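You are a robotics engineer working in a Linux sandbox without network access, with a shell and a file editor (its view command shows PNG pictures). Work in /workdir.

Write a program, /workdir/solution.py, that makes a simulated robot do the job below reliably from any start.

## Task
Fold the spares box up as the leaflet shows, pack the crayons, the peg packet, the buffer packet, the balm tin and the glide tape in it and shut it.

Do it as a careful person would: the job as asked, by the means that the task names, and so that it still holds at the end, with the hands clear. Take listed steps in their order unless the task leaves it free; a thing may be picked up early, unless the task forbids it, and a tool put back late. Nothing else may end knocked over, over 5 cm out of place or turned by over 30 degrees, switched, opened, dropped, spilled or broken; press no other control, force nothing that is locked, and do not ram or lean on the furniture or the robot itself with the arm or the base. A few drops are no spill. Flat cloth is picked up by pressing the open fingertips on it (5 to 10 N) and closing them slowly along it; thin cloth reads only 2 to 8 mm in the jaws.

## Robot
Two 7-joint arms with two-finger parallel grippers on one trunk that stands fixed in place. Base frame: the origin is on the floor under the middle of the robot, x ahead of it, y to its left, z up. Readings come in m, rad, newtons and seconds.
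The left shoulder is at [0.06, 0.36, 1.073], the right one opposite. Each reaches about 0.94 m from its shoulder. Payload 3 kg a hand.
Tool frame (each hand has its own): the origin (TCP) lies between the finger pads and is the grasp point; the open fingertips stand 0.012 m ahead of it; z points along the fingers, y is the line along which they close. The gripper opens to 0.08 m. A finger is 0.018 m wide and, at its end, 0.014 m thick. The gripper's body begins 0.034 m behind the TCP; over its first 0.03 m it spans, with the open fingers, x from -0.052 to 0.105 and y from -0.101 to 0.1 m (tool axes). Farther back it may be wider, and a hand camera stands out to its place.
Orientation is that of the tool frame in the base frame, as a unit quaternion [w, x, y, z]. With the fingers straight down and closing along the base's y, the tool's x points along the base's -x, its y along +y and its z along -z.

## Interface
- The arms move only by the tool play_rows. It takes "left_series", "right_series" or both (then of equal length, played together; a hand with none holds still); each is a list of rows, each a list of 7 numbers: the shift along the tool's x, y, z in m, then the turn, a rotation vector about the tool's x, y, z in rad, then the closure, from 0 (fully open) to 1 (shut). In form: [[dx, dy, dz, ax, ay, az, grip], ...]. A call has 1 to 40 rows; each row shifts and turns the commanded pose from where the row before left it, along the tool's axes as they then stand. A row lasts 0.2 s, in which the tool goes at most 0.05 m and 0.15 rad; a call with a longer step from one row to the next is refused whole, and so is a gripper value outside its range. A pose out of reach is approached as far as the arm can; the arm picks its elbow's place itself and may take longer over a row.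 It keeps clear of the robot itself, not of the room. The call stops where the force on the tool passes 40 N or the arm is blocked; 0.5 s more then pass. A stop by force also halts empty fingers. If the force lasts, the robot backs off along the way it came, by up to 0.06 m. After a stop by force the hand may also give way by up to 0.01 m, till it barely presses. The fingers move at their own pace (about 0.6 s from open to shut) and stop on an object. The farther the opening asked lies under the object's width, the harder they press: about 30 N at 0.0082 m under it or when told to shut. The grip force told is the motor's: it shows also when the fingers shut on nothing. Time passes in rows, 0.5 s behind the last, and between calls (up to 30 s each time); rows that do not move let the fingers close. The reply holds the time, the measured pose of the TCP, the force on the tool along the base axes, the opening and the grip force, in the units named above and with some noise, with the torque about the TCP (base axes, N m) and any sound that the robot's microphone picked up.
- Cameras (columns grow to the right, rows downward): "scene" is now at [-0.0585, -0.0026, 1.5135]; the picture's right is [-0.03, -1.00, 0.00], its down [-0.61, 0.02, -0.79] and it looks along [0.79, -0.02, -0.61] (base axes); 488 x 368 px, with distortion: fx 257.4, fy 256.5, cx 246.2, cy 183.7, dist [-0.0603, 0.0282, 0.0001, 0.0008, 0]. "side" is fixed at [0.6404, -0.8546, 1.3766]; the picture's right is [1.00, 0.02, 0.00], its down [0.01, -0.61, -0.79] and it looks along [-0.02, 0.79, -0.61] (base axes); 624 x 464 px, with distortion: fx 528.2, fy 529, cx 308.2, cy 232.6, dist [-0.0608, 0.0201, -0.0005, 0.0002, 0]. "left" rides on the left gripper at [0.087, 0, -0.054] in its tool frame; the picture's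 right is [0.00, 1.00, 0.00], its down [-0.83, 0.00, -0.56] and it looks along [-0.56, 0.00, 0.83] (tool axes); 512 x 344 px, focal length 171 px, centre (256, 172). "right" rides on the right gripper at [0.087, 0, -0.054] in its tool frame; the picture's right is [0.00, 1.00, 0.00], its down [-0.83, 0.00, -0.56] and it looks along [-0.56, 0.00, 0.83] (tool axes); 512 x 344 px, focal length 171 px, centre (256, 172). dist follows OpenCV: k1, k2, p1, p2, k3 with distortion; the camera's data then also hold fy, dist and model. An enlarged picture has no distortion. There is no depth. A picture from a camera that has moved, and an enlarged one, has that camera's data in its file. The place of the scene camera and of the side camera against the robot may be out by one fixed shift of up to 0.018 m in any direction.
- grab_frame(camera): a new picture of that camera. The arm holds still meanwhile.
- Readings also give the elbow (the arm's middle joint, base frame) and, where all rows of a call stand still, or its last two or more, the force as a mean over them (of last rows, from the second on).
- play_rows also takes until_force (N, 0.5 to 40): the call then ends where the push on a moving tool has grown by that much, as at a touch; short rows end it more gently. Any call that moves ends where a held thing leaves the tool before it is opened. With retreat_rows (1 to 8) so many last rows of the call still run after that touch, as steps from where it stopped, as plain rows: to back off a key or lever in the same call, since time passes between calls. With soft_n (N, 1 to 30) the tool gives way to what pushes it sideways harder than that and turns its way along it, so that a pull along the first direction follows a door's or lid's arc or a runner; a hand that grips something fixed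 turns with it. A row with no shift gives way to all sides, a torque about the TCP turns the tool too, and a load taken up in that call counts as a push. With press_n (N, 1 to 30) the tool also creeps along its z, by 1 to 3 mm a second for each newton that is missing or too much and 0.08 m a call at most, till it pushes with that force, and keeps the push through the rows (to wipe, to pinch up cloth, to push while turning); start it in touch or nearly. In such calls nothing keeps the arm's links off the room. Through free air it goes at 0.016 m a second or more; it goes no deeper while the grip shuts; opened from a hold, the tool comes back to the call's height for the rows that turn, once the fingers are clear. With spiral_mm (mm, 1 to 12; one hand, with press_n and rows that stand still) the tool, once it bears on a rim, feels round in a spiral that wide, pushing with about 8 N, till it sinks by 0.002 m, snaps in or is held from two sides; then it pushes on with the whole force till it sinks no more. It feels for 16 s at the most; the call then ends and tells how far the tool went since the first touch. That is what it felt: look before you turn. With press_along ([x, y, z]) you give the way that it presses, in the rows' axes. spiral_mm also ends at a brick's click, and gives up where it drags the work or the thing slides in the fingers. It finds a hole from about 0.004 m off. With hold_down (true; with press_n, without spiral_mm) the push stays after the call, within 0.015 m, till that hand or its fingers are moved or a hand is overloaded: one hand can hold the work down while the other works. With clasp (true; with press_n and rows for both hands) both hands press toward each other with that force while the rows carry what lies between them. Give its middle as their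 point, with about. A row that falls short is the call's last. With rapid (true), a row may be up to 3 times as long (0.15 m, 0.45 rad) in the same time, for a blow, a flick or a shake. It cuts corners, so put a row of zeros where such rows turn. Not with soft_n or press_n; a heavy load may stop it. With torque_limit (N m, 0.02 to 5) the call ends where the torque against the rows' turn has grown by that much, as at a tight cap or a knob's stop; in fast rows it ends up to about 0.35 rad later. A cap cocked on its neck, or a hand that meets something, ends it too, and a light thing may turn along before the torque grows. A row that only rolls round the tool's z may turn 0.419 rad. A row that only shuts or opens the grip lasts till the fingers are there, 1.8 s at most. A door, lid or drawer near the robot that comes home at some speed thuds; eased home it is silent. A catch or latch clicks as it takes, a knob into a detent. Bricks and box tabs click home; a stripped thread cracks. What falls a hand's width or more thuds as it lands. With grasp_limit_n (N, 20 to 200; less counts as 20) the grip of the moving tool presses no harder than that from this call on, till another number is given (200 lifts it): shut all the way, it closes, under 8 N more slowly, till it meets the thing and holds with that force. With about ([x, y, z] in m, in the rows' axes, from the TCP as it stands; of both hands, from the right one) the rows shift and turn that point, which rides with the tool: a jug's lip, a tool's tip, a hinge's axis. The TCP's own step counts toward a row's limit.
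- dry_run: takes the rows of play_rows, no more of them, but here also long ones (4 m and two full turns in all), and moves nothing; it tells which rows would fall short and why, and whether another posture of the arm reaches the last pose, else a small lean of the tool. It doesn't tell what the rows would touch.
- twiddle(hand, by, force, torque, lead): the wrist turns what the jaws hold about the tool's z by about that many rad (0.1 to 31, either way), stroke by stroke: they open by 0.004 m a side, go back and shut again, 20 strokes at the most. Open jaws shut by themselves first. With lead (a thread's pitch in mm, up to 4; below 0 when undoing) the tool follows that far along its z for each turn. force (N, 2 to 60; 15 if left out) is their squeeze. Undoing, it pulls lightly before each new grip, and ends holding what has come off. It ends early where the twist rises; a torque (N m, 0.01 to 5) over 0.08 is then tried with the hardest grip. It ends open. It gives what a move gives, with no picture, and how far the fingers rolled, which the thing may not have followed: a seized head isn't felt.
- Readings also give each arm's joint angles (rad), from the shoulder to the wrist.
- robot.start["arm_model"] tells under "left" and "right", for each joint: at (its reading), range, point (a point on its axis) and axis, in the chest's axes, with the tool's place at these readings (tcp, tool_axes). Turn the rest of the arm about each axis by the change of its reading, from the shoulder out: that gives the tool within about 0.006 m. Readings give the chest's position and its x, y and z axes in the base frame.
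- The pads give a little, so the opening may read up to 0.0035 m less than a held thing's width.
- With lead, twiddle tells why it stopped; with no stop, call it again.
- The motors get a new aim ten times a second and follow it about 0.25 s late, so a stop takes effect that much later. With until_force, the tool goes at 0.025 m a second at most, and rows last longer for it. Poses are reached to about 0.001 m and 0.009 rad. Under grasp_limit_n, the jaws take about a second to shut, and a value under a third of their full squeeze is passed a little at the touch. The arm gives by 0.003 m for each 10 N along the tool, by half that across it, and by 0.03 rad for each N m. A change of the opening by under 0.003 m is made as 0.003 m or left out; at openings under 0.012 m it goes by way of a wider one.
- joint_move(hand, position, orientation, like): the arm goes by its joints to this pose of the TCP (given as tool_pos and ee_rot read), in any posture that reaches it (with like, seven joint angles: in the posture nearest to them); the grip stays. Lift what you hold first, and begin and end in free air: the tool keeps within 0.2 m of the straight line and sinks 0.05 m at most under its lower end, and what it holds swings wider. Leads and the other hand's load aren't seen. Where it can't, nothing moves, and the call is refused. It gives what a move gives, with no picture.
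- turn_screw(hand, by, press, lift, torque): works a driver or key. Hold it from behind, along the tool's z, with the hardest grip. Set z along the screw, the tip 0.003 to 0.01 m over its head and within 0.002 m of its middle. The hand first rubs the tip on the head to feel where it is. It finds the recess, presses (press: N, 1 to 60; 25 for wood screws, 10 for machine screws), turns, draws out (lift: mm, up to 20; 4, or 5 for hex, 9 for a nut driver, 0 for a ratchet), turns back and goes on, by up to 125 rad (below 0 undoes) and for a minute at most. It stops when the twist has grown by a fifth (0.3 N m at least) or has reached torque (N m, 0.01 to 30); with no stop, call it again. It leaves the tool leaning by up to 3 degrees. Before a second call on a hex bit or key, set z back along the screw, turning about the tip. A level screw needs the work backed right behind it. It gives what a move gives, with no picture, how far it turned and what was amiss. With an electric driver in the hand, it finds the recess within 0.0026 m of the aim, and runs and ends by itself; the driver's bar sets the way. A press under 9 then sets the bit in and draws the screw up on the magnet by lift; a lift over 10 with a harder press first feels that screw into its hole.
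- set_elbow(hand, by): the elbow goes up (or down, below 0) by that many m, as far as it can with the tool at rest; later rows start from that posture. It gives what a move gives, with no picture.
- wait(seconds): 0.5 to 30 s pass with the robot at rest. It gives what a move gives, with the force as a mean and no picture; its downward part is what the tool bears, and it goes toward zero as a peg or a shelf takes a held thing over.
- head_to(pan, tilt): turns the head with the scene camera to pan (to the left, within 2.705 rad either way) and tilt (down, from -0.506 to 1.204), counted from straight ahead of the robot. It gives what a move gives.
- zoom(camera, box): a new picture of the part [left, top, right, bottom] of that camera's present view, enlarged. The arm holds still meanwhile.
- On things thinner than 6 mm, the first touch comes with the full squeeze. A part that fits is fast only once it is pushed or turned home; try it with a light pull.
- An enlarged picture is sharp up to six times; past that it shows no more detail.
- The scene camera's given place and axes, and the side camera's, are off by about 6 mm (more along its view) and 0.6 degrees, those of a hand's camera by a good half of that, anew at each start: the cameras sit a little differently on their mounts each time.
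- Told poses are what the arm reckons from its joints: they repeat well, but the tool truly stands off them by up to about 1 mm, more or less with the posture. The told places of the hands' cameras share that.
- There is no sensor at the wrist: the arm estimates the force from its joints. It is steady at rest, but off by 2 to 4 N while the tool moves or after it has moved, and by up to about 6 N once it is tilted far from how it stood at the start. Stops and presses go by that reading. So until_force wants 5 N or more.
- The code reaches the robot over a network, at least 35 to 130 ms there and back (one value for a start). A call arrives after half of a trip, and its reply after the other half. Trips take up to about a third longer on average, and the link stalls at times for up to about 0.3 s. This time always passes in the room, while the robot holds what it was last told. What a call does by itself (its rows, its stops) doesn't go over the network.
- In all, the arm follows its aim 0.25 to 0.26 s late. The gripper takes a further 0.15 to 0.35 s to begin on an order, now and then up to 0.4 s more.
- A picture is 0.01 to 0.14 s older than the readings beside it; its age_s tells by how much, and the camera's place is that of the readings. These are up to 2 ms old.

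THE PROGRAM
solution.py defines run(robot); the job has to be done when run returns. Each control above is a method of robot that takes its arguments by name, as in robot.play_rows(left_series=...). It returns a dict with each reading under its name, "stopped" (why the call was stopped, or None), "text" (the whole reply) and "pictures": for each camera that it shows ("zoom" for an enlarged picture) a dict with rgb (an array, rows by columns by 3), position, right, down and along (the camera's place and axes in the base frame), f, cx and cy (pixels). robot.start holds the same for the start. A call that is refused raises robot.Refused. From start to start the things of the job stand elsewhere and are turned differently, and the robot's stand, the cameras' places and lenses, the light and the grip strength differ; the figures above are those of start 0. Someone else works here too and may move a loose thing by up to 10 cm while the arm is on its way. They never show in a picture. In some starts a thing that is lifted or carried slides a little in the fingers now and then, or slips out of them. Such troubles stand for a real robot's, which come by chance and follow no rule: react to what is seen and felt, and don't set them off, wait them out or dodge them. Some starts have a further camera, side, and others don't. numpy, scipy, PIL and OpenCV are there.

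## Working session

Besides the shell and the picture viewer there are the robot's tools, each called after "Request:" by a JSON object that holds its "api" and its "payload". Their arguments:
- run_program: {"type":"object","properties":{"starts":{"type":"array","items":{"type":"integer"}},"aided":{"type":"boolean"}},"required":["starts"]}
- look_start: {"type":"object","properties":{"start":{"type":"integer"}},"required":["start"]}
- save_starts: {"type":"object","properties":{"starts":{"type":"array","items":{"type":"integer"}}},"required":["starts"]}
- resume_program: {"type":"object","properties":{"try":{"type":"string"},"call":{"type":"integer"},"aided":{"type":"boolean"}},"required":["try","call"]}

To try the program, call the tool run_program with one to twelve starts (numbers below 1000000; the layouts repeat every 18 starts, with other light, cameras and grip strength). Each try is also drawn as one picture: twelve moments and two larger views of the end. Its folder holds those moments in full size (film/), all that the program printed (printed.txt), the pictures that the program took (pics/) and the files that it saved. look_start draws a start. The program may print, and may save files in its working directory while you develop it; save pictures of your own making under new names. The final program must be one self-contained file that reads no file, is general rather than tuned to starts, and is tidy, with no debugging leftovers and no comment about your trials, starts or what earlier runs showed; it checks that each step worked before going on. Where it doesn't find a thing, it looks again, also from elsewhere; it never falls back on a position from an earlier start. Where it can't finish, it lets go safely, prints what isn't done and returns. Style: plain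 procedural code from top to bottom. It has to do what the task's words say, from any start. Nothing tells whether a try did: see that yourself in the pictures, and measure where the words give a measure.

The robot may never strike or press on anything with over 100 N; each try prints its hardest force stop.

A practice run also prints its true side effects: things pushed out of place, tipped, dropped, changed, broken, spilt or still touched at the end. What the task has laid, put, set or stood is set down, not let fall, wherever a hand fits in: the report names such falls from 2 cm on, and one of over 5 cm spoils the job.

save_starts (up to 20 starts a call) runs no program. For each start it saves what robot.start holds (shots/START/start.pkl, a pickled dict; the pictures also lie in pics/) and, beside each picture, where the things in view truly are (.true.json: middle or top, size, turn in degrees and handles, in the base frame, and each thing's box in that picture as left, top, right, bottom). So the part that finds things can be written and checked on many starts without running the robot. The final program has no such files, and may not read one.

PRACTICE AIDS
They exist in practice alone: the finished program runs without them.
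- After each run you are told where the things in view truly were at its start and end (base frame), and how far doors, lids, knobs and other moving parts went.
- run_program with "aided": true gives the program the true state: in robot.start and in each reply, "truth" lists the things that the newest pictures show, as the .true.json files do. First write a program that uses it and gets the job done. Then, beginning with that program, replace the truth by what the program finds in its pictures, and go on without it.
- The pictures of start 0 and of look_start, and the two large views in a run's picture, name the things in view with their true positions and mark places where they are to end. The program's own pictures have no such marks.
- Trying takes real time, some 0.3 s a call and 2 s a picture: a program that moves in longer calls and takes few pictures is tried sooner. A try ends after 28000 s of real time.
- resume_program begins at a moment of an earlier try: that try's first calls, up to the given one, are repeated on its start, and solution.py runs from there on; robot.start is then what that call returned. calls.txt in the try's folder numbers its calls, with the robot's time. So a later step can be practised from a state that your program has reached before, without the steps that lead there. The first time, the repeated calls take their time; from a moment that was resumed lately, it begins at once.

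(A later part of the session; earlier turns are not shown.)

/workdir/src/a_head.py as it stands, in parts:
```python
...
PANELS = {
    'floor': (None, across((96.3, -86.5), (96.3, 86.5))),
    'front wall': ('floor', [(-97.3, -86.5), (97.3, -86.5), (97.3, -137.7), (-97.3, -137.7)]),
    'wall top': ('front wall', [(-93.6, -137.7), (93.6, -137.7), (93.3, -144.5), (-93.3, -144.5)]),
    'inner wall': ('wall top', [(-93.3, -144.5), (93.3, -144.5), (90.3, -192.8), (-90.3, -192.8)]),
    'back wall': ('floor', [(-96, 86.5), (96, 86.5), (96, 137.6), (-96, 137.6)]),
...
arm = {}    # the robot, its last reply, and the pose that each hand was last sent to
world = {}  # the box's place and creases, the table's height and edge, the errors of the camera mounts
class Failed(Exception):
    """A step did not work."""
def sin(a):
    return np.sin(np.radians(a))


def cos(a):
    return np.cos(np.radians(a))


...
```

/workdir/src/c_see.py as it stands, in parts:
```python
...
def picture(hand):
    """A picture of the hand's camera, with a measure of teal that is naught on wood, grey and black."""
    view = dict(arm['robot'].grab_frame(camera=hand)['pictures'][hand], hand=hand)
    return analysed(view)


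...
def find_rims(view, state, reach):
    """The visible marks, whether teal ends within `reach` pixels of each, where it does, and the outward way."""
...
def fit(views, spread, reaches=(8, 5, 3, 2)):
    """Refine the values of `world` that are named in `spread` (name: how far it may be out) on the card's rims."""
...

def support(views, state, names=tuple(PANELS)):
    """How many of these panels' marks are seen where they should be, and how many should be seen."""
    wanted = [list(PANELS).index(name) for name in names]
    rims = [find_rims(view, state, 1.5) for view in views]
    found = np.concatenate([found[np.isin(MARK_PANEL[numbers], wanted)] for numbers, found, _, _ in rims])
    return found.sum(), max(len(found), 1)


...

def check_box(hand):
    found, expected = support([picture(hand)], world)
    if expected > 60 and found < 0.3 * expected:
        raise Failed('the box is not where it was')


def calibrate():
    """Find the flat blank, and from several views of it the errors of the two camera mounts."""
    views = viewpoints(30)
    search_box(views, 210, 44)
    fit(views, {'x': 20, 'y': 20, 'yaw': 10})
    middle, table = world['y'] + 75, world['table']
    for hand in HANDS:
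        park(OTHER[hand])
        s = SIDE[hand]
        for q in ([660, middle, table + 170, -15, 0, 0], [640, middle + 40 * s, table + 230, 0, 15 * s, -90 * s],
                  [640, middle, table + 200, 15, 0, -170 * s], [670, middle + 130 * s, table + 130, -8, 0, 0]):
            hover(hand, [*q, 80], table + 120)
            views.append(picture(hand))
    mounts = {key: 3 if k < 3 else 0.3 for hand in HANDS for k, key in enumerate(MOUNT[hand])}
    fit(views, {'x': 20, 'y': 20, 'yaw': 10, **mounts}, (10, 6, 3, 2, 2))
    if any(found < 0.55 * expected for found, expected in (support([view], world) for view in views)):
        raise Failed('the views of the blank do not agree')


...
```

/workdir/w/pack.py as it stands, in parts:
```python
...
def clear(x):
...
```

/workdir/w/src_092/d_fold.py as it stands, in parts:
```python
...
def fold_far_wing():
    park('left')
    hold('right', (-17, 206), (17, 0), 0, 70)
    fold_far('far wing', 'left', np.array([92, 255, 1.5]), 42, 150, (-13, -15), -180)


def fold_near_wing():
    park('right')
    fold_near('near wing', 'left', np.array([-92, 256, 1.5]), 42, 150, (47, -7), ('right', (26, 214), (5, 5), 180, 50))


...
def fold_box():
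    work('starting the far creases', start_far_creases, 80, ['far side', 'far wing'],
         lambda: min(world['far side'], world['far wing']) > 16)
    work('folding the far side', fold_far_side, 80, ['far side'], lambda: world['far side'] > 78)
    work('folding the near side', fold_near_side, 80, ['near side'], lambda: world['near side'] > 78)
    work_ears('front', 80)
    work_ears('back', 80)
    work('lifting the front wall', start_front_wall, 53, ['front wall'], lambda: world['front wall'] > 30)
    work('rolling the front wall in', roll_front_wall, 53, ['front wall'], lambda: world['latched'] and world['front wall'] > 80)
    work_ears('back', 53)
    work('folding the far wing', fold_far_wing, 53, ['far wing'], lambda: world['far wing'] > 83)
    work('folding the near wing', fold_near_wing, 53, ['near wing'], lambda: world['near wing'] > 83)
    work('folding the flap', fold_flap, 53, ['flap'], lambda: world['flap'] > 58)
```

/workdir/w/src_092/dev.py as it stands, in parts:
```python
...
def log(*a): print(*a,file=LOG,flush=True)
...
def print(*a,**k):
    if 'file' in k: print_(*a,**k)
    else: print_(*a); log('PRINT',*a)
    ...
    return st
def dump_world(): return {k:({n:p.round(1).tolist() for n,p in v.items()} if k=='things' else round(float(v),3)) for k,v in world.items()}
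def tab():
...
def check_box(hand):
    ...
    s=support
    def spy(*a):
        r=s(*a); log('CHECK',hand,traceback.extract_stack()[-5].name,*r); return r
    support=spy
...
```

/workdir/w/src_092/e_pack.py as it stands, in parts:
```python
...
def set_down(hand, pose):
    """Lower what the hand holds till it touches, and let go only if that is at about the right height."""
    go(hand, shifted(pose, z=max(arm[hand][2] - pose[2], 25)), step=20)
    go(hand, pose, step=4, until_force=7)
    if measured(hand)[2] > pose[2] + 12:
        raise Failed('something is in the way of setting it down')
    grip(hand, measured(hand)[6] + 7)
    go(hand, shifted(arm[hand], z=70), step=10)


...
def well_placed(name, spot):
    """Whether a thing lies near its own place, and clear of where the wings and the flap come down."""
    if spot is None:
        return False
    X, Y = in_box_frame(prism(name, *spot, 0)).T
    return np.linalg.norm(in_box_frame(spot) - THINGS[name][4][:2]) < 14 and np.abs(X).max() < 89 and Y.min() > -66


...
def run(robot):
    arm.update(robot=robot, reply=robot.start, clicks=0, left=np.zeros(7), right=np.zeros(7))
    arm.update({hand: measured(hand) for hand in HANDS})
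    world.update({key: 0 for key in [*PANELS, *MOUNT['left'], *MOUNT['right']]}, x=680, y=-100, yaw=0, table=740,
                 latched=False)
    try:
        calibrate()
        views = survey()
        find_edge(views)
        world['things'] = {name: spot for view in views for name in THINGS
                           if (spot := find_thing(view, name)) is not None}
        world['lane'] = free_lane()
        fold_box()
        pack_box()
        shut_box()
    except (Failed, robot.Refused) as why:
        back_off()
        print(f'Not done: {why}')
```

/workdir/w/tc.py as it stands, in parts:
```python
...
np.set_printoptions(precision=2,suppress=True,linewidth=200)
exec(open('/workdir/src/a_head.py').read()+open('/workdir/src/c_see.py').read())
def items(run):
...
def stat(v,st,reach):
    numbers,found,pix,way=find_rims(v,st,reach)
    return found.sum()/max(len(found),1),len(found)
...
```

```bash
cd /workdir && grep -n 'near side' runs/092_start16/log.txt | cut -c1-100; ./N 092_start16 88 135 190
```

```text
18:STEP starting the far creases #28 STATE ({'floor': 0.0, 'front wall': 0.0, 'wall top': 0.0, 'inne
61:STEP folding the far side #72 STATE ({'floor': 0.0, 'front wall': 0.0, 'wall top': 0.0, 'inner wa
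109:STEP folding the near side #121 STATE ({'floor': 0.0, 'front wall': 0.0, 'wall top': 0.0, 'inner
124:PRINT Broke off while folding the near side: stopped in row 33 (left hand): the force on the too
176:STEP folding the front ears #189 STATE ({'floor': 0.0, 'front wall': 0.0, 'wall top': 0.0, 'inne
214:STEP folding the back ears #227 STATE ({'floor': 0.0, 'front wall': 0.0, 'wall top': 0.0, 'inner
252:STEP lifting the front wall #265 STATE ({'floor': 0.0, 'front wall': 0.0, 'wall top': 0.0, 'inne
292:STEP rolling the front wall in #306 STATE ({'floor': 0.0, 'front wall': 47.645, 'wall top': 0.0,
325:STEP folding the back ears #339 STATE ({'floor': 0.0, 'front wall': 93.0, 'wall top': 80.5, 'inn
326:STEP folding the far wing #339 STATE ({'floor': 0.0, 'front wall': 93.0, 'wall top': 80.5, 'inne
355:STEP folding the near wing #368 STATE ({'floor': 0.0, 'front wall': 93.0, 'wall top': 80.5, 'inn
384:STEP folding the flap #397 STATE ({'floor': 0.0, 'front wall': 93.0, 'wall top': 80.5, 'inner wa
413:STEP pack crayons #426 STATE ({'floor': 0.0, 'front wall': 93.0, 'wall top': 80.5, 'inner wall':
434:STEP pack peg packet #446 STATE ({'floor': 0.0, 'front wall': 93.0, 'wall top': 80.5, 'inner wal
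470:STEP pack buffer packet #481 STATE ({'floor': 0.0, 'front wall': 93.0, 'wall top': 80.5, 'inner 
520:STEP pack balm tin #530 STATE ({'floor': 0.0, 'front wall': 93.0, 'wall top': 80.5, 'inner wall'
541:STEP pack glide tape #550 STATE ({'floor': 0.0, 'front wall': 93.0, 'wall top': 80.5, 'inner wal
584:STEP shutting the lid #588 STATE ({'floor': 0.0, 'front wall': 93.0, 'wall top': 80.5, 'inner wa
.#89 hover>grip L z148.3 w79.9 q[28 19 -3 121 17 36 -77] F [-1 -1 -1] [-1 1 2] 
SEE #92 True 479/480 0s [604.2 -120.4 2.3] err[2 -0.7 -0.1] sF=24 wF=22 in=81
.#93 park>hover R z248.0 w79.5 q[-37 -24 29 152 15 50 -21] F [1 -2 -0] [1 -2 3] 
.#94 hover>grip L z208.1 w70.0 q[20 28 1 94 4 69 19] F [1 -2 -0] [1 -2 3] 
.#95 approach>hover L z147.7 w70.0 q[39 32 3 103 -21 36 59] F [-2 -0 0] [1 -1 3] 
CHECK left hold 209 209
.#97 fold_far_side>hold L z16.9 w70.0 q[41 46 -1 100 -24 25 64] F [-1 -1 1] [-1 -1 2] 
.#98 fold_far_side>hold L z8.1 w70.0 q[41 47 -1 99 -24 24 64] F [-1 -1 1] [-1 -1 2] 
.#99 fold_far_side>hold L z5.2 w70.0 q[42 48 -1 99 -24 24 65] F [-2 1 13] [-1 -1 2] 
.#100 fold_far_side>hold L z5.1 w70.0 q[42 48 -1 99 -24 23 65] F [-2 1 19] [-1 -1 2] 
.#101 fold_far_side>hold L z5.1 w70.0 q[42 48 -1 99 -24 23 65] F [-2 -0 21] [-1 -1 2] 
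.#102 hover>grip R z248.0 w0.0 q[-37 -24 29 152 15 50 -20] F [-2 -1 20] [0 -2 1] 
.#103 approach>hover R z148.9 w0.0 q[2 51 17 69 4 67 -170] F [-2 -1 21] [-1 -2 2] 
CHECK right fold_far 295 405
.#105 fold_far_side>fold_far R z15.1 w0.0 q[3 63 17 66 2 57 -172] F [-1 -1 20] [0 -1 4] 
.#106 fold_far_side>fold_far R z33.8 w0.0 q[1 53 17 83 4 50 -172] F [-2 -0 21] [6 1 -2] sF68
.#107 fold_far_side>fold_far R z28.9 w0.0 q[0 47 18 97 4 42 -172] F [-2 -1 20] [6 -9 10] sF138 eFf-6 eFb-6
.#108 fold_far>crease_for R z26.6 w0.0 q[-4 48 23 98 -1 42 -169] F [-2 -0 20] [5 -8 14] sF142 eFf-16 eFb-16
.#109 fold_far>crease_for R z24.8 w0.0 q[-8 49 28 98 -7 42 -165] F [-2 -0 20] [6 -7 17] sF146 eFf-25 eFb-25
.#110 fold_far>crease_for R z23.8 w0.0 q[-9 50 29 98 -8 42 -164] F [-1 -1 20] [7 -8 16] eFf-29 eFb-29
.#111 crease_for>wait F [-3 0 21] [7 -7 15] eFb-32
.#112 fold_far_side>fold_far R z33.7 w0.0 q[-7 56 28 83 -9 51 -166] F [-4 0 22] [1 0 2] sF88 eFf-14 eFb-16
.#113 fold_far_side>fold_far R z33.1 w0.0 q[-7 57 28 81 -9 52 -166] F [-3 0 21] [1 -0 2] 
.#114 fold_far>rise R z147.0 w0.0 q[-10 47 32 82 -7 61 -164] F [-3 0 21] [-0 -0 2] 
.#116 hover>grip R z147.8 w79.5 q[-10 47 32 82 -7 61 -164] F [-2 -1 -0] [0 -1 2] 
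.#118 hover>grip L z148.0 w79.9 q[40 31 2 104 -20 36 59] F [-2 -1 0] [0 -0 -0] 
SEE #121 True 494/498 2s [602.6 -119.8 2.1] err[2 -0.2 -0.1] sF=88 eFf=-14(-4) eFb=-16 wF=22 in=80
STEP folding the near side #121
.#122 park>hover L z248.0 w79.9 q[-32 -26 34 153 18 51 -12] F [0 -2 -0] [-1 -3 -1] 
.#123 hover>grip R z208.0 w0.0 q[10 23 -1 102 3 67 8] F [0 -2 -0] [-1 -0 -1] 
.#124 approach>hover R z148.1 w0.0 q[19 -7 11 158 -141 23 -195] F [-0 -2 1] [1 -1 1] 
CHECK right fold_near 396 430
.#126 fold_near_side>fold_near R z-27.9 w0.0 q[16 30 15 150 -154 51 -182] F [-0 -1 1] [3 1 4] 
.#127 hover>grip L z248.0 w70.0 q[-32 -26 34 153 18 51 -12] F [0 -1 1] [3 0 3] 
.#128 approach>hover L z147.4 w70.0 q[38 39 1 88 -6 49 -135] F [0 -1 -0] [2 -0 2] 
CHECK left hold 326 395
.#130 fold_near>hold L z17.0 w70.0 q[38 53 1 85 -8 38 -133] F [-2 -2 -1] [2 -1 1] 
.#131 fold_near>hold L z6.6 w70.0 q[39 54 0 84 -7 37 -134] F [-1 -2 -1] [2 -1 1] 
.#132 fold_near>hold L z4.0 w70.0 q[39 54 0 84 -7 37 -134] F [-3 -0 11] [2 -1 1] 
.#133 fold_near>hold L z4.0 w70.0 q[39 54 0 84 -7 37 -133] F [-2 -1 17] [2 -1 1] 
.#134 fold_near>hold L z3.9 w70.0 q[39 54 0 85 -7 36 -133] F [-2 -2 21] [2 -1 1] 
!#135 fold_near_side>fold_near R z31.1 w0.0 q[13 26 12 136 -153 33 -190] F [-0 -1 0] [2 -1 4] sN132 stopped in row 33 (left hand): F at 40 N (the readings are from after the stop)
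PRINT Broke off while folding the near side: stopped in row 33 (left hand): F at 40 N (the readings are from after the stop)
```

```bash
cd /workdir && grep -l "box is not where" runs/*/printed.txt; for r in $(grep -l "box is not where" runs/*/printed.txt | grep -v start13 | xargs -n1 dirname); do echo == $r; grep -E 'SEE|not where|CHECK' $r/log.txt | grep -B3 -A1 'box is not where' | cut -c1-110 | head -12; done
cat > w/tc2.py <<'E'
exec(open('/workdir/w/tc.py').read().split("if __name__")[0])
from multiprocessing import Pool
def chk(v,st):
    world.clear(); world.update(st)
    fit([v],{'x':20,'y':20,'yaw':10},(12,6,3))
    moved=np.hypot(world['x']-st['x'],world['y']-st['y'])+2*abs(world['yaw']-st['yaw'])
    return moved,stat(v,world,3)[0]
def one(run):
    out=[]; rng=np.random.default_rng(0)
    for l,v,st,p in items(run):
        key=' '.join(l.split()[1:3]); row=list(chk(v,st))
        for d in (12,25,50,80):
            t=rng.uniform(0,360); m,s=chk(v,dict(st,x=st['x']+d*cos(t),y=st['y']+d*sin(t))); row+=[m,s]
        out.append((key,row))
    return out
R={}
for o in Pool(4).map(one,sorted(glob.glob('/workdir/runs/09[02]_*'))):
    for k,row in o: R.setdefault(k,[]).append(row)
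pickle.dump(R,open('/workdir/w/R.pkl','wb'))
for k,r in R.items():
    r=np.array(r); print(k,len(r),'moved max %.1f supp min %.2f'%(r[:,0].max(),r[:,1].min()),'missed',[int(((r[:,i]<8)&(r[:,i+1]>.35)).sum()) for i in (2,4,6,8)])
E
nproc; time python w/tc2.py
```

```text
runs/090_start5/printed.txt
runs/092_start13/printed.txt
runs/092_start16/printed.txt
== runs/090_start5
CHECK right hold 308 338
CHECK left fold_ear 269 281
CHECK left fold_ear 11 280
PRINT Broke off while folding the back ears: the box is not where it was
SEE #349 True 542/548 12s [ 558.4 -154.3  -20.3] err[-2.7 -1.1 -0.1] sN=91 sF=90 eNf=90 eFf=90 eNb=69(-3) eFb=
--
CHECK right hold 307 338
CHECK left fold_ear 298 302
CHECK left fold_ear 24 282
PRINT Broke off while folding the back ears: the box is not where it was
SEE #396 True 564/594 6s [ 586.5 -135.5   -5.7] err[-0.7 -1.4  0.2] sN=91 sF=90 eNf=90 eFf=90 eNb=80(-4) eFb=8
--
== runs/092_start16
CHECK left pack 182 260
CHECK left pack 134 198
CHECK right pack 102 364
PRINT Broke off while packing the buffer packet: the box is not where it was
SEE #510 True 660/718 1s [ 572.7 -121.4    1. ] err[ 1.5  1.  -0.4] sN=89 sF=91 eNf=90 eFf=90 eNb=86 eFb=87 h1
2
left drag_blank 24 moved max 2.0 supp min 0.80 missed [0, 0, 0, 0]
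right drag_blank 24 moved max 2.7 supp min 0.84 missed [0, 0, 0, 0]
right fold_near 12 moved max 3.0 supp min 0.92 missed [0, 0, 0, 0]
left hold 36 moved max 4.1 supp min 0.87 missed [0, 0, 0, 0]
right fold_ear 24 moved max 5.0 supp min 0.76 missed [0, 0, 0, 0]
right hold 41 moved max 7.1 supp min 0.90 missed [0, 0, 0, 0]
left fold_ear 24 moved max 2.8 supp min 0.64 missed [0, 0, 0, 0]
right lead_box 18 moved max 4.6 supp min 0.86 missed [0, 0, 0, 0]
right roll_front_wall 12 moved max 6.0 supp min 0.80 missed [0, 0, 10, 0]
left fold_far 10 moved max 7.1 supp min 0.90 missed [0, 0, 0, 0]
left fold_near 11 moved max 6.8 supp min 0.96 missed [0, 0, 0, 0]
left fold_flap 8 moved max 3.5 supp min 0.46 missed [0, 0, 0, 0]
left pack 18 moved max 6.2 supp min 0.70 missed [0, 0, 0, 0]
right pack 29 moved max 5.3 supp min 0.61 missed [0, 3, 0, 0]
right shut_lid 10 moved max 2.8 supp min 0.91 missed [0, 0, 0, 0]
left shut_lid 10 moved max 4.1 supp min 0.82 missed [0, 0, 0, 0]
right push_back 9 moved max 2.8 supp min 0.95 missed [0, 0, 0, 0]
real	2m15.916s
user	4m28.969s
sys	0m0.353s
```

```bash
cd /workdir && ./N 092_start16 135 189 150 | grep -v -E 'hover>|approach>'; for r in runs/09[02]_*; do echo $r $(grep -A22 'STEP folding the near side' $r/log.txt | grep -E 'fold_near>hold|fold_near_side>fold_near|crease_for>wait' | sed -E 's/q\[[^]]*\]//; s/  */ /g; s/\. / /g; s/\.\]/]/g' | sed -n '6,8p' | cut -d' ' -f3- | cut -c1-60 | tr '\n' '|'); done
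```

```text
!#135 fold_near_side>fold_near R z31.1 w0.0 q[13 26 12 136 -153 33 -190] F [-0 -1 0] [2 -1 4] sN132 stopped in row 33 (left hand): F at 40 N (the read
PRINT Broke off while folding the near side: stopped in row 33 (left hand): F at 40 N (the readings are from after the stop)
.#136 back_off>grip L z4.3 w79.9 q[38 54 0 85 -7 37 -133] F [-1 -1 0] [2 -2 3] 
.#137 back_off L z58.8 w79.9 q[38 47 1 88 -8 40 -133] F [1 -1 -1] [3 -2 3] 
.#138 back_off>grip R z31.4 w13.9 q[13 26 12 136 -153 33 -190] F [1 -2 -1] [2 -1 4] sN129
.#139 back_off R z65.3 w13.9 q[14 16 13 145 -151 32 -189] F [1 -2 -1] [2 -0 -1] sN74
.#140 back_off L z177.3 w79.9 q[36 33 1 94 -6 48 -136] F [-0 -2 -1] [2 0 -0] 
.#141 back_off R z176.1 w13.9 q[11 -3 10 148 -147 15 -197] F [0 -2 -0] [3 1 0] 
SEE #146 True 629/636 2s [629 -118.8 6.3] err[2 -0.5 -0.1] sN=74 sF=88 eFf=-14(-4) eFb=-16 wF=22 in=106
.#147 park>hover L z247.6 w79.9 q[-31 -26 33 153 18 51 -13] F [-0 -2 0] [-1 -1 2] 
CHECK right lead_box 250 292
.#151 slide>lead_box R z88.4 w35.6 q[22 47 2 82 -1 52 -72] F [-1 -1 -1] [1 0 0] 
.#152 slide>lead_box R z27.3 w35.6 q[22 54 2 80 -2 48 -72] F [-1 -1 -1] [2 -2 1] 
.#153 lead_box>grip R z27.3 w3.0 q[22 54 2 80 -2 48 -72] F [-1 -1 -1] [2 -1 3] 
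.#154 slide>lead_box R z27.6 w3.0 q[22 49 1 88 -1 44 -68] F [-1 -1 -1] [2 0 -0] 
.#155 lead_box>grip R z27.7 w30.0 q[22 50 1 88 -1 44 -68] F [-1 -1 -1] [2 0 -0] 
SEE #161 True 586/588 1s [604.9 -119.4 2.1] err[2 0 -0] sN=74 sF=88 eFf=-14(-3) eFb=-16 wF=22 in=82
.#162 park>hover L z247.9 w79.9 q[-31 -26 33 153 18 51 -13] F [0 -1 -1] [-0 -2 2] 
CHECK right fold_near 446 453
.#166 fold_near_side>fold_near R z-28.6 w0.3 q[16 30 15 150 -154 51 -182] F [-1 -1 -0] [2 -0 2] 
CHECK left hold 338 412
.#170 fold_near>hold L z16.7 w70.0 q[38 53 1 85 -8 38 -133] F [-1 -1 0] [-0 -2 1] 
.#171 fold_near>hold L z6.5 w70.0 q[38 54 1 84 -8 37 -133] F [-1 -1 -0] [-0 -2 1] 
.#172 fold_near>hold L z4.2 w70.0 q[38 55 1 84 -8 37 -133] F [-1 -0 13] [-0 -2 1] 
.#173 fold_near>hold L z4.1 w70.0 q[38 55 1 84 -9 37 -133] F [-3 -0 17] [-0 -2 1] 
.#174 fold_near>hold L z4.0 w70.0 q[38 55 1 84 -9 37 -133] F [-3 -1 24] [-0 -2 1] 
.#175 fold_near_side>fold_near R z26.3 w0.3 q[13 28 11 134 -153 32 -191] F [5 -1 20] [-15 -3 6] sN142 eNf-13 eNb-13
.#176 fold_near>crease_for R z24.0 w0.3 q[13 28 11 133 -153 32 -191] F [6 -1 20] [-17 -4 10] sN146 eNf-26 eNb-26
.#177 fold_near>crease_for R z22.8 w0.3 q[13 29 11 133 -153 32 -191] F [6 -1 20] [-17 -4 12] sN149 eNf-34 eNb-34
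.#178 crease_for>wait F [6 -1 20] [-14 -3 9] sN151 eNf-43 eNb-47
.#179 fold_near_side>fold_near R z25.6 w0.3 q[15 23 13 145 -153 39 -186] F [4 0 22] [0 0 0] sN90 eNf-22 eNb-25
.#180 fold_near>rise L z147.9 w70.0 q[38 39 1 89 -6 48 -135] F [-0 -1 -1] [0 -0 1] 
.#181 fold_near_side>fold_near L z197.2 w70.0 q[32 26 1 103 -6 47 -142] F [-0 -1 -2] [2 -1 2] 
.#182 fold_near_side>fold_near R z25.1 w0.3 q[16 21 13 148 -152 40 -186] F [-0 -1 -2] [2 -1 -1] 
.#183 fold_near>rise R z148.0 w0.3 q[15 -1 12 152 -142 22 -197] F [-0 -1 -2] [2 1 1] 
SEE #189 True 635/641 2s [606.3 -118.5 3.1] err[2 -0.3 -0.1] sN=90 sF=88 eNf=-22 eFf=-14(-3) eNb=-25 eFb=-16 wF=22 in=84
STEP folding the front ears #189
runs/090_start1 L z4.1 w69.3 F [ 2 2 22] [ 0 -0 0] |R z26.5 w0.0 F [ 8 2 21] [-16 -3 5] sN141 eNf-12 eNb-12|F [ 8 2 21] [-14 -2 6] sN149 eNf-39 eNb-39|
runs/090_start5 L z3.4 w69.5 F [-0 2 20] [ 1 2 -3] |R z26.7 w0.0 F [ 4 1 19] [-12 -1 3] sN140 eNf-9 eNb-9|F [ 6 0 19] [-10 -2 4] sN150 eNf-42 eNb-42|
runs/090_start6 L z3.7 w69.8 F [-1 1 22] [-1 0 -1] |R z27.0 w0.0 F [ 5 3 19] [-17 -4 6] sN141 eNf-11 eNb-11|F [ 6 3 19] [-14 -3 8] sN148 eNf-33 eNb-33|
runs/090_start7 L z3.8 w69.4 F [ 1 1 22] [ 0 2 -1] |R z30.5 w0.0 F [ 2 -1 -1] [-2 -0 2] sN132 stopped in row 34 |
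runs/090_start8 L z3.7 w69.9 F [ 0 -0 22] [ 0 -1 0] |R z27.3 w0.0 F [ 7 1 22] [-16 -2 4] sN141 eNf-11 eNb-11|F [ 7 1 22] [-14 -3 6] sN151 eNf-43 eNb-45|
runs/090_start9 L z3.7 w69.8 F [-1 3 22] [ 0 -1 0] |R z26.9 w0.0 F [ 5 1 20] [-12 -4 6] sN140 eNf-10 eNb-9|F [ 6 1 20] [-11 -4 7] sN151 eNf-43 eNb-44|
runs/092_start11 L z3.6 w70.0 F [-0 2 21] [-2 -1 -0] |R z26.8 w0.0 F [ 6 2 20] [-17 -4 5] sN140 eNf-10 eNb-10|F [ 6 2 20] [-15 -4 8] sN147 eNf-28 eNb-28|
runs/092_start12 L z3.5 w69.9 F [-2 0 22] [ 1 -2 2] |R z27.4 w0.0 F [ 4 2 20] [-12 -5 3] sN140 eNf-10 eNb-10|F [ 5 3 20] [-11 -5 6] sN151 eNf-42 eNb-44|
runs/092_start13 L z3.9 w69.9 F [ 0 -0 23] [ 2 1 -1] |R z27.1 w0.0 F [ 6 0 21] [-12 -3 3] sN141 eNf-11 eNb-11|F [ 6 0 21] [-10 -4 6] sN151 eNf-42 eNb-45|
runs/092_start14 L z3.9 w69.8 F [ 1 -0 22] [1 2 0] |R z26.9 w0.0 F [ 6 -0 20] [-12 -1 5] sN140 eNf-10 eNb-10|F [ 7 -0 20] [-12 -1 8] sN151 eNf-43 eNb-46|
runs/092_start15 L z4.4 w69.9 F [-1 2 23] [ 1 0 -1] |R z26.8 w0.0 F [ 6 -2 22] [-16 -0 4] sN141 eNf-11 eNb-11|F [ 7 -1 22] [-13 -0 7] sN149 eNf-39 eNb-39|
runs/092_start16 L z3.9 w70.0 F [-2 -2 21] [ 2 -1 1] |R z31.1 w0.0 F [-0 -1 0] [ 2 -1 4] sN132 stopped in row 33 (|
```

```bash
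cd /workdir && python - <<'E'
p='/workdir/src/c_see.py'; s=open(p).read()
old=s[s.index("def check_box(hand):"):s.index("def calibrate():")]
new='''def check_box(hand):
    """Fail if this hand's camera shows the box elsewhere, unless a survey has just refuted the same doubt."""
    view, believed = picture(hand), dict(world)
    fit([view], {'x': 20, 'y': 20, 'yaw': 10}, (12, 6, 3))
    found, expected = support([view], world, reach=3)
    moved = np.linalg.norm([(world[k] - believed[k]) * scale for k, scale in (('x', 1), ('y', 1), ('yaw', 2))])
    world.update(believed)
    doubt = np.r_[arm[hand][:3], world['x'], world['y']]
    if expected > 60 and (moved > 11 or found < 0.33 * expected) and np.linalg.norm(doubt - world['doubt']) > 4:
        world['doubt'] = doubt
        raise Failed('the box is not where it was')


'''
s=s.replace(old,new)
s=s.replace("def support(views, state, names=tuple(PANELS)):","def support(views, state, names=tuple(PANELS), reach=1.5):").replace("find_rims(view, state, 1.5) for view","find_rims(view, state, reach) for view")
open(p,'w').write(s)
p='/workdir/src/e_pack.py'; s=open(p).read()
s=s.replace("latched=False)","latched=False, doubt=0)")
s=s.replace("pose[2] + 12:","pose[2] + 16:").replace("np.abs(X).max() < 89","np.abs(X).max() < 88")
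open(p,'w').write(s)
p='/workdir/src/d_fold.py'; s=open(p).read()
s=s.replace("42, 150, (-13","42, 157, (-13").replace("42, 150, (47","42, 157, (47")
s=s.replace("world['far wing'] > 83","world['far wing'] > 87").replace("world['near wing'] > 83","world['near wing'] > 87")
open(p,'w').write(s)
p='/workdir/src/dev.py'; s=open(p).read()
s=s.replace("""    def spy(*a):
        r=s(*a); log('CHECK',hand,traceback.extract_stack()[-5].name,*r); return r""","""    b=np.array([world[k] for k in('x','y','yaw')])
    def spy(*a,**k):
        r=s(*a,**k); log('CHECK',hand,traceback.extract_stack()[-5].name,*r,np.array([world[k] for k in('x','y','yaw')])-b); return r""")
s=s.replace("for k,v in world.items()}","for k,v in world.items() if k!='doubt'}")
open(p,'w').write(s)
p='/workdir/R'; s=open(p).read()
s=s.replace("world.update(w);","world.update(w,doubt=0);")
open(p,'w').write(s)
E
ls w | head -80; ls; find . -iname '*leaf*' | head
```

```text
R.pkl
a.png
all_scene.png
b.png
cal.py
cal2.py
corr.py
dbg.py
dist.py
ed.py
glitch.py
map.py
o.py
o00.png
o03.png
o06.png
o10.png
o13.png
o17.png
ortho.npy
pack.py
post.py
post2.py
post3.py
post4.py
post5.py
roll_lib.py
seat0.py
seat1.py
sh.py
src_070
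src_090
src_092
sweep.py
t.py
tc.py
tc2.py
tt.py
tv.py
B
L
M
N
R
col.py
kin.py
lib0.py
lib1.py
lib2.py
mont.py
ops.py
pics
runs
shots
solution.py
src
start0
vis.py
w
```

```bash
cd /workdir && ./B vis; ls runs/*/pics/*zoom*.png | head; ls pics | head
```

```text
runs/002_start2/pics/001_zoom.png
runs/002_start2/pics/002_zoom.png
runs/002_start2/pics/003_zoom.png
runs/002_start2/pics/004_zoom.png
runs/002_start2/pics/005_zoom.png
runs/002_start2/pics/006_zoom.png
runs/002_start2/pics/007_zoom.png
runs/003_start2/pics/005_zoom.png
runs/003_start2/pics/006_zoom.png
runs/003_start2/pics/009_zoom.png
```

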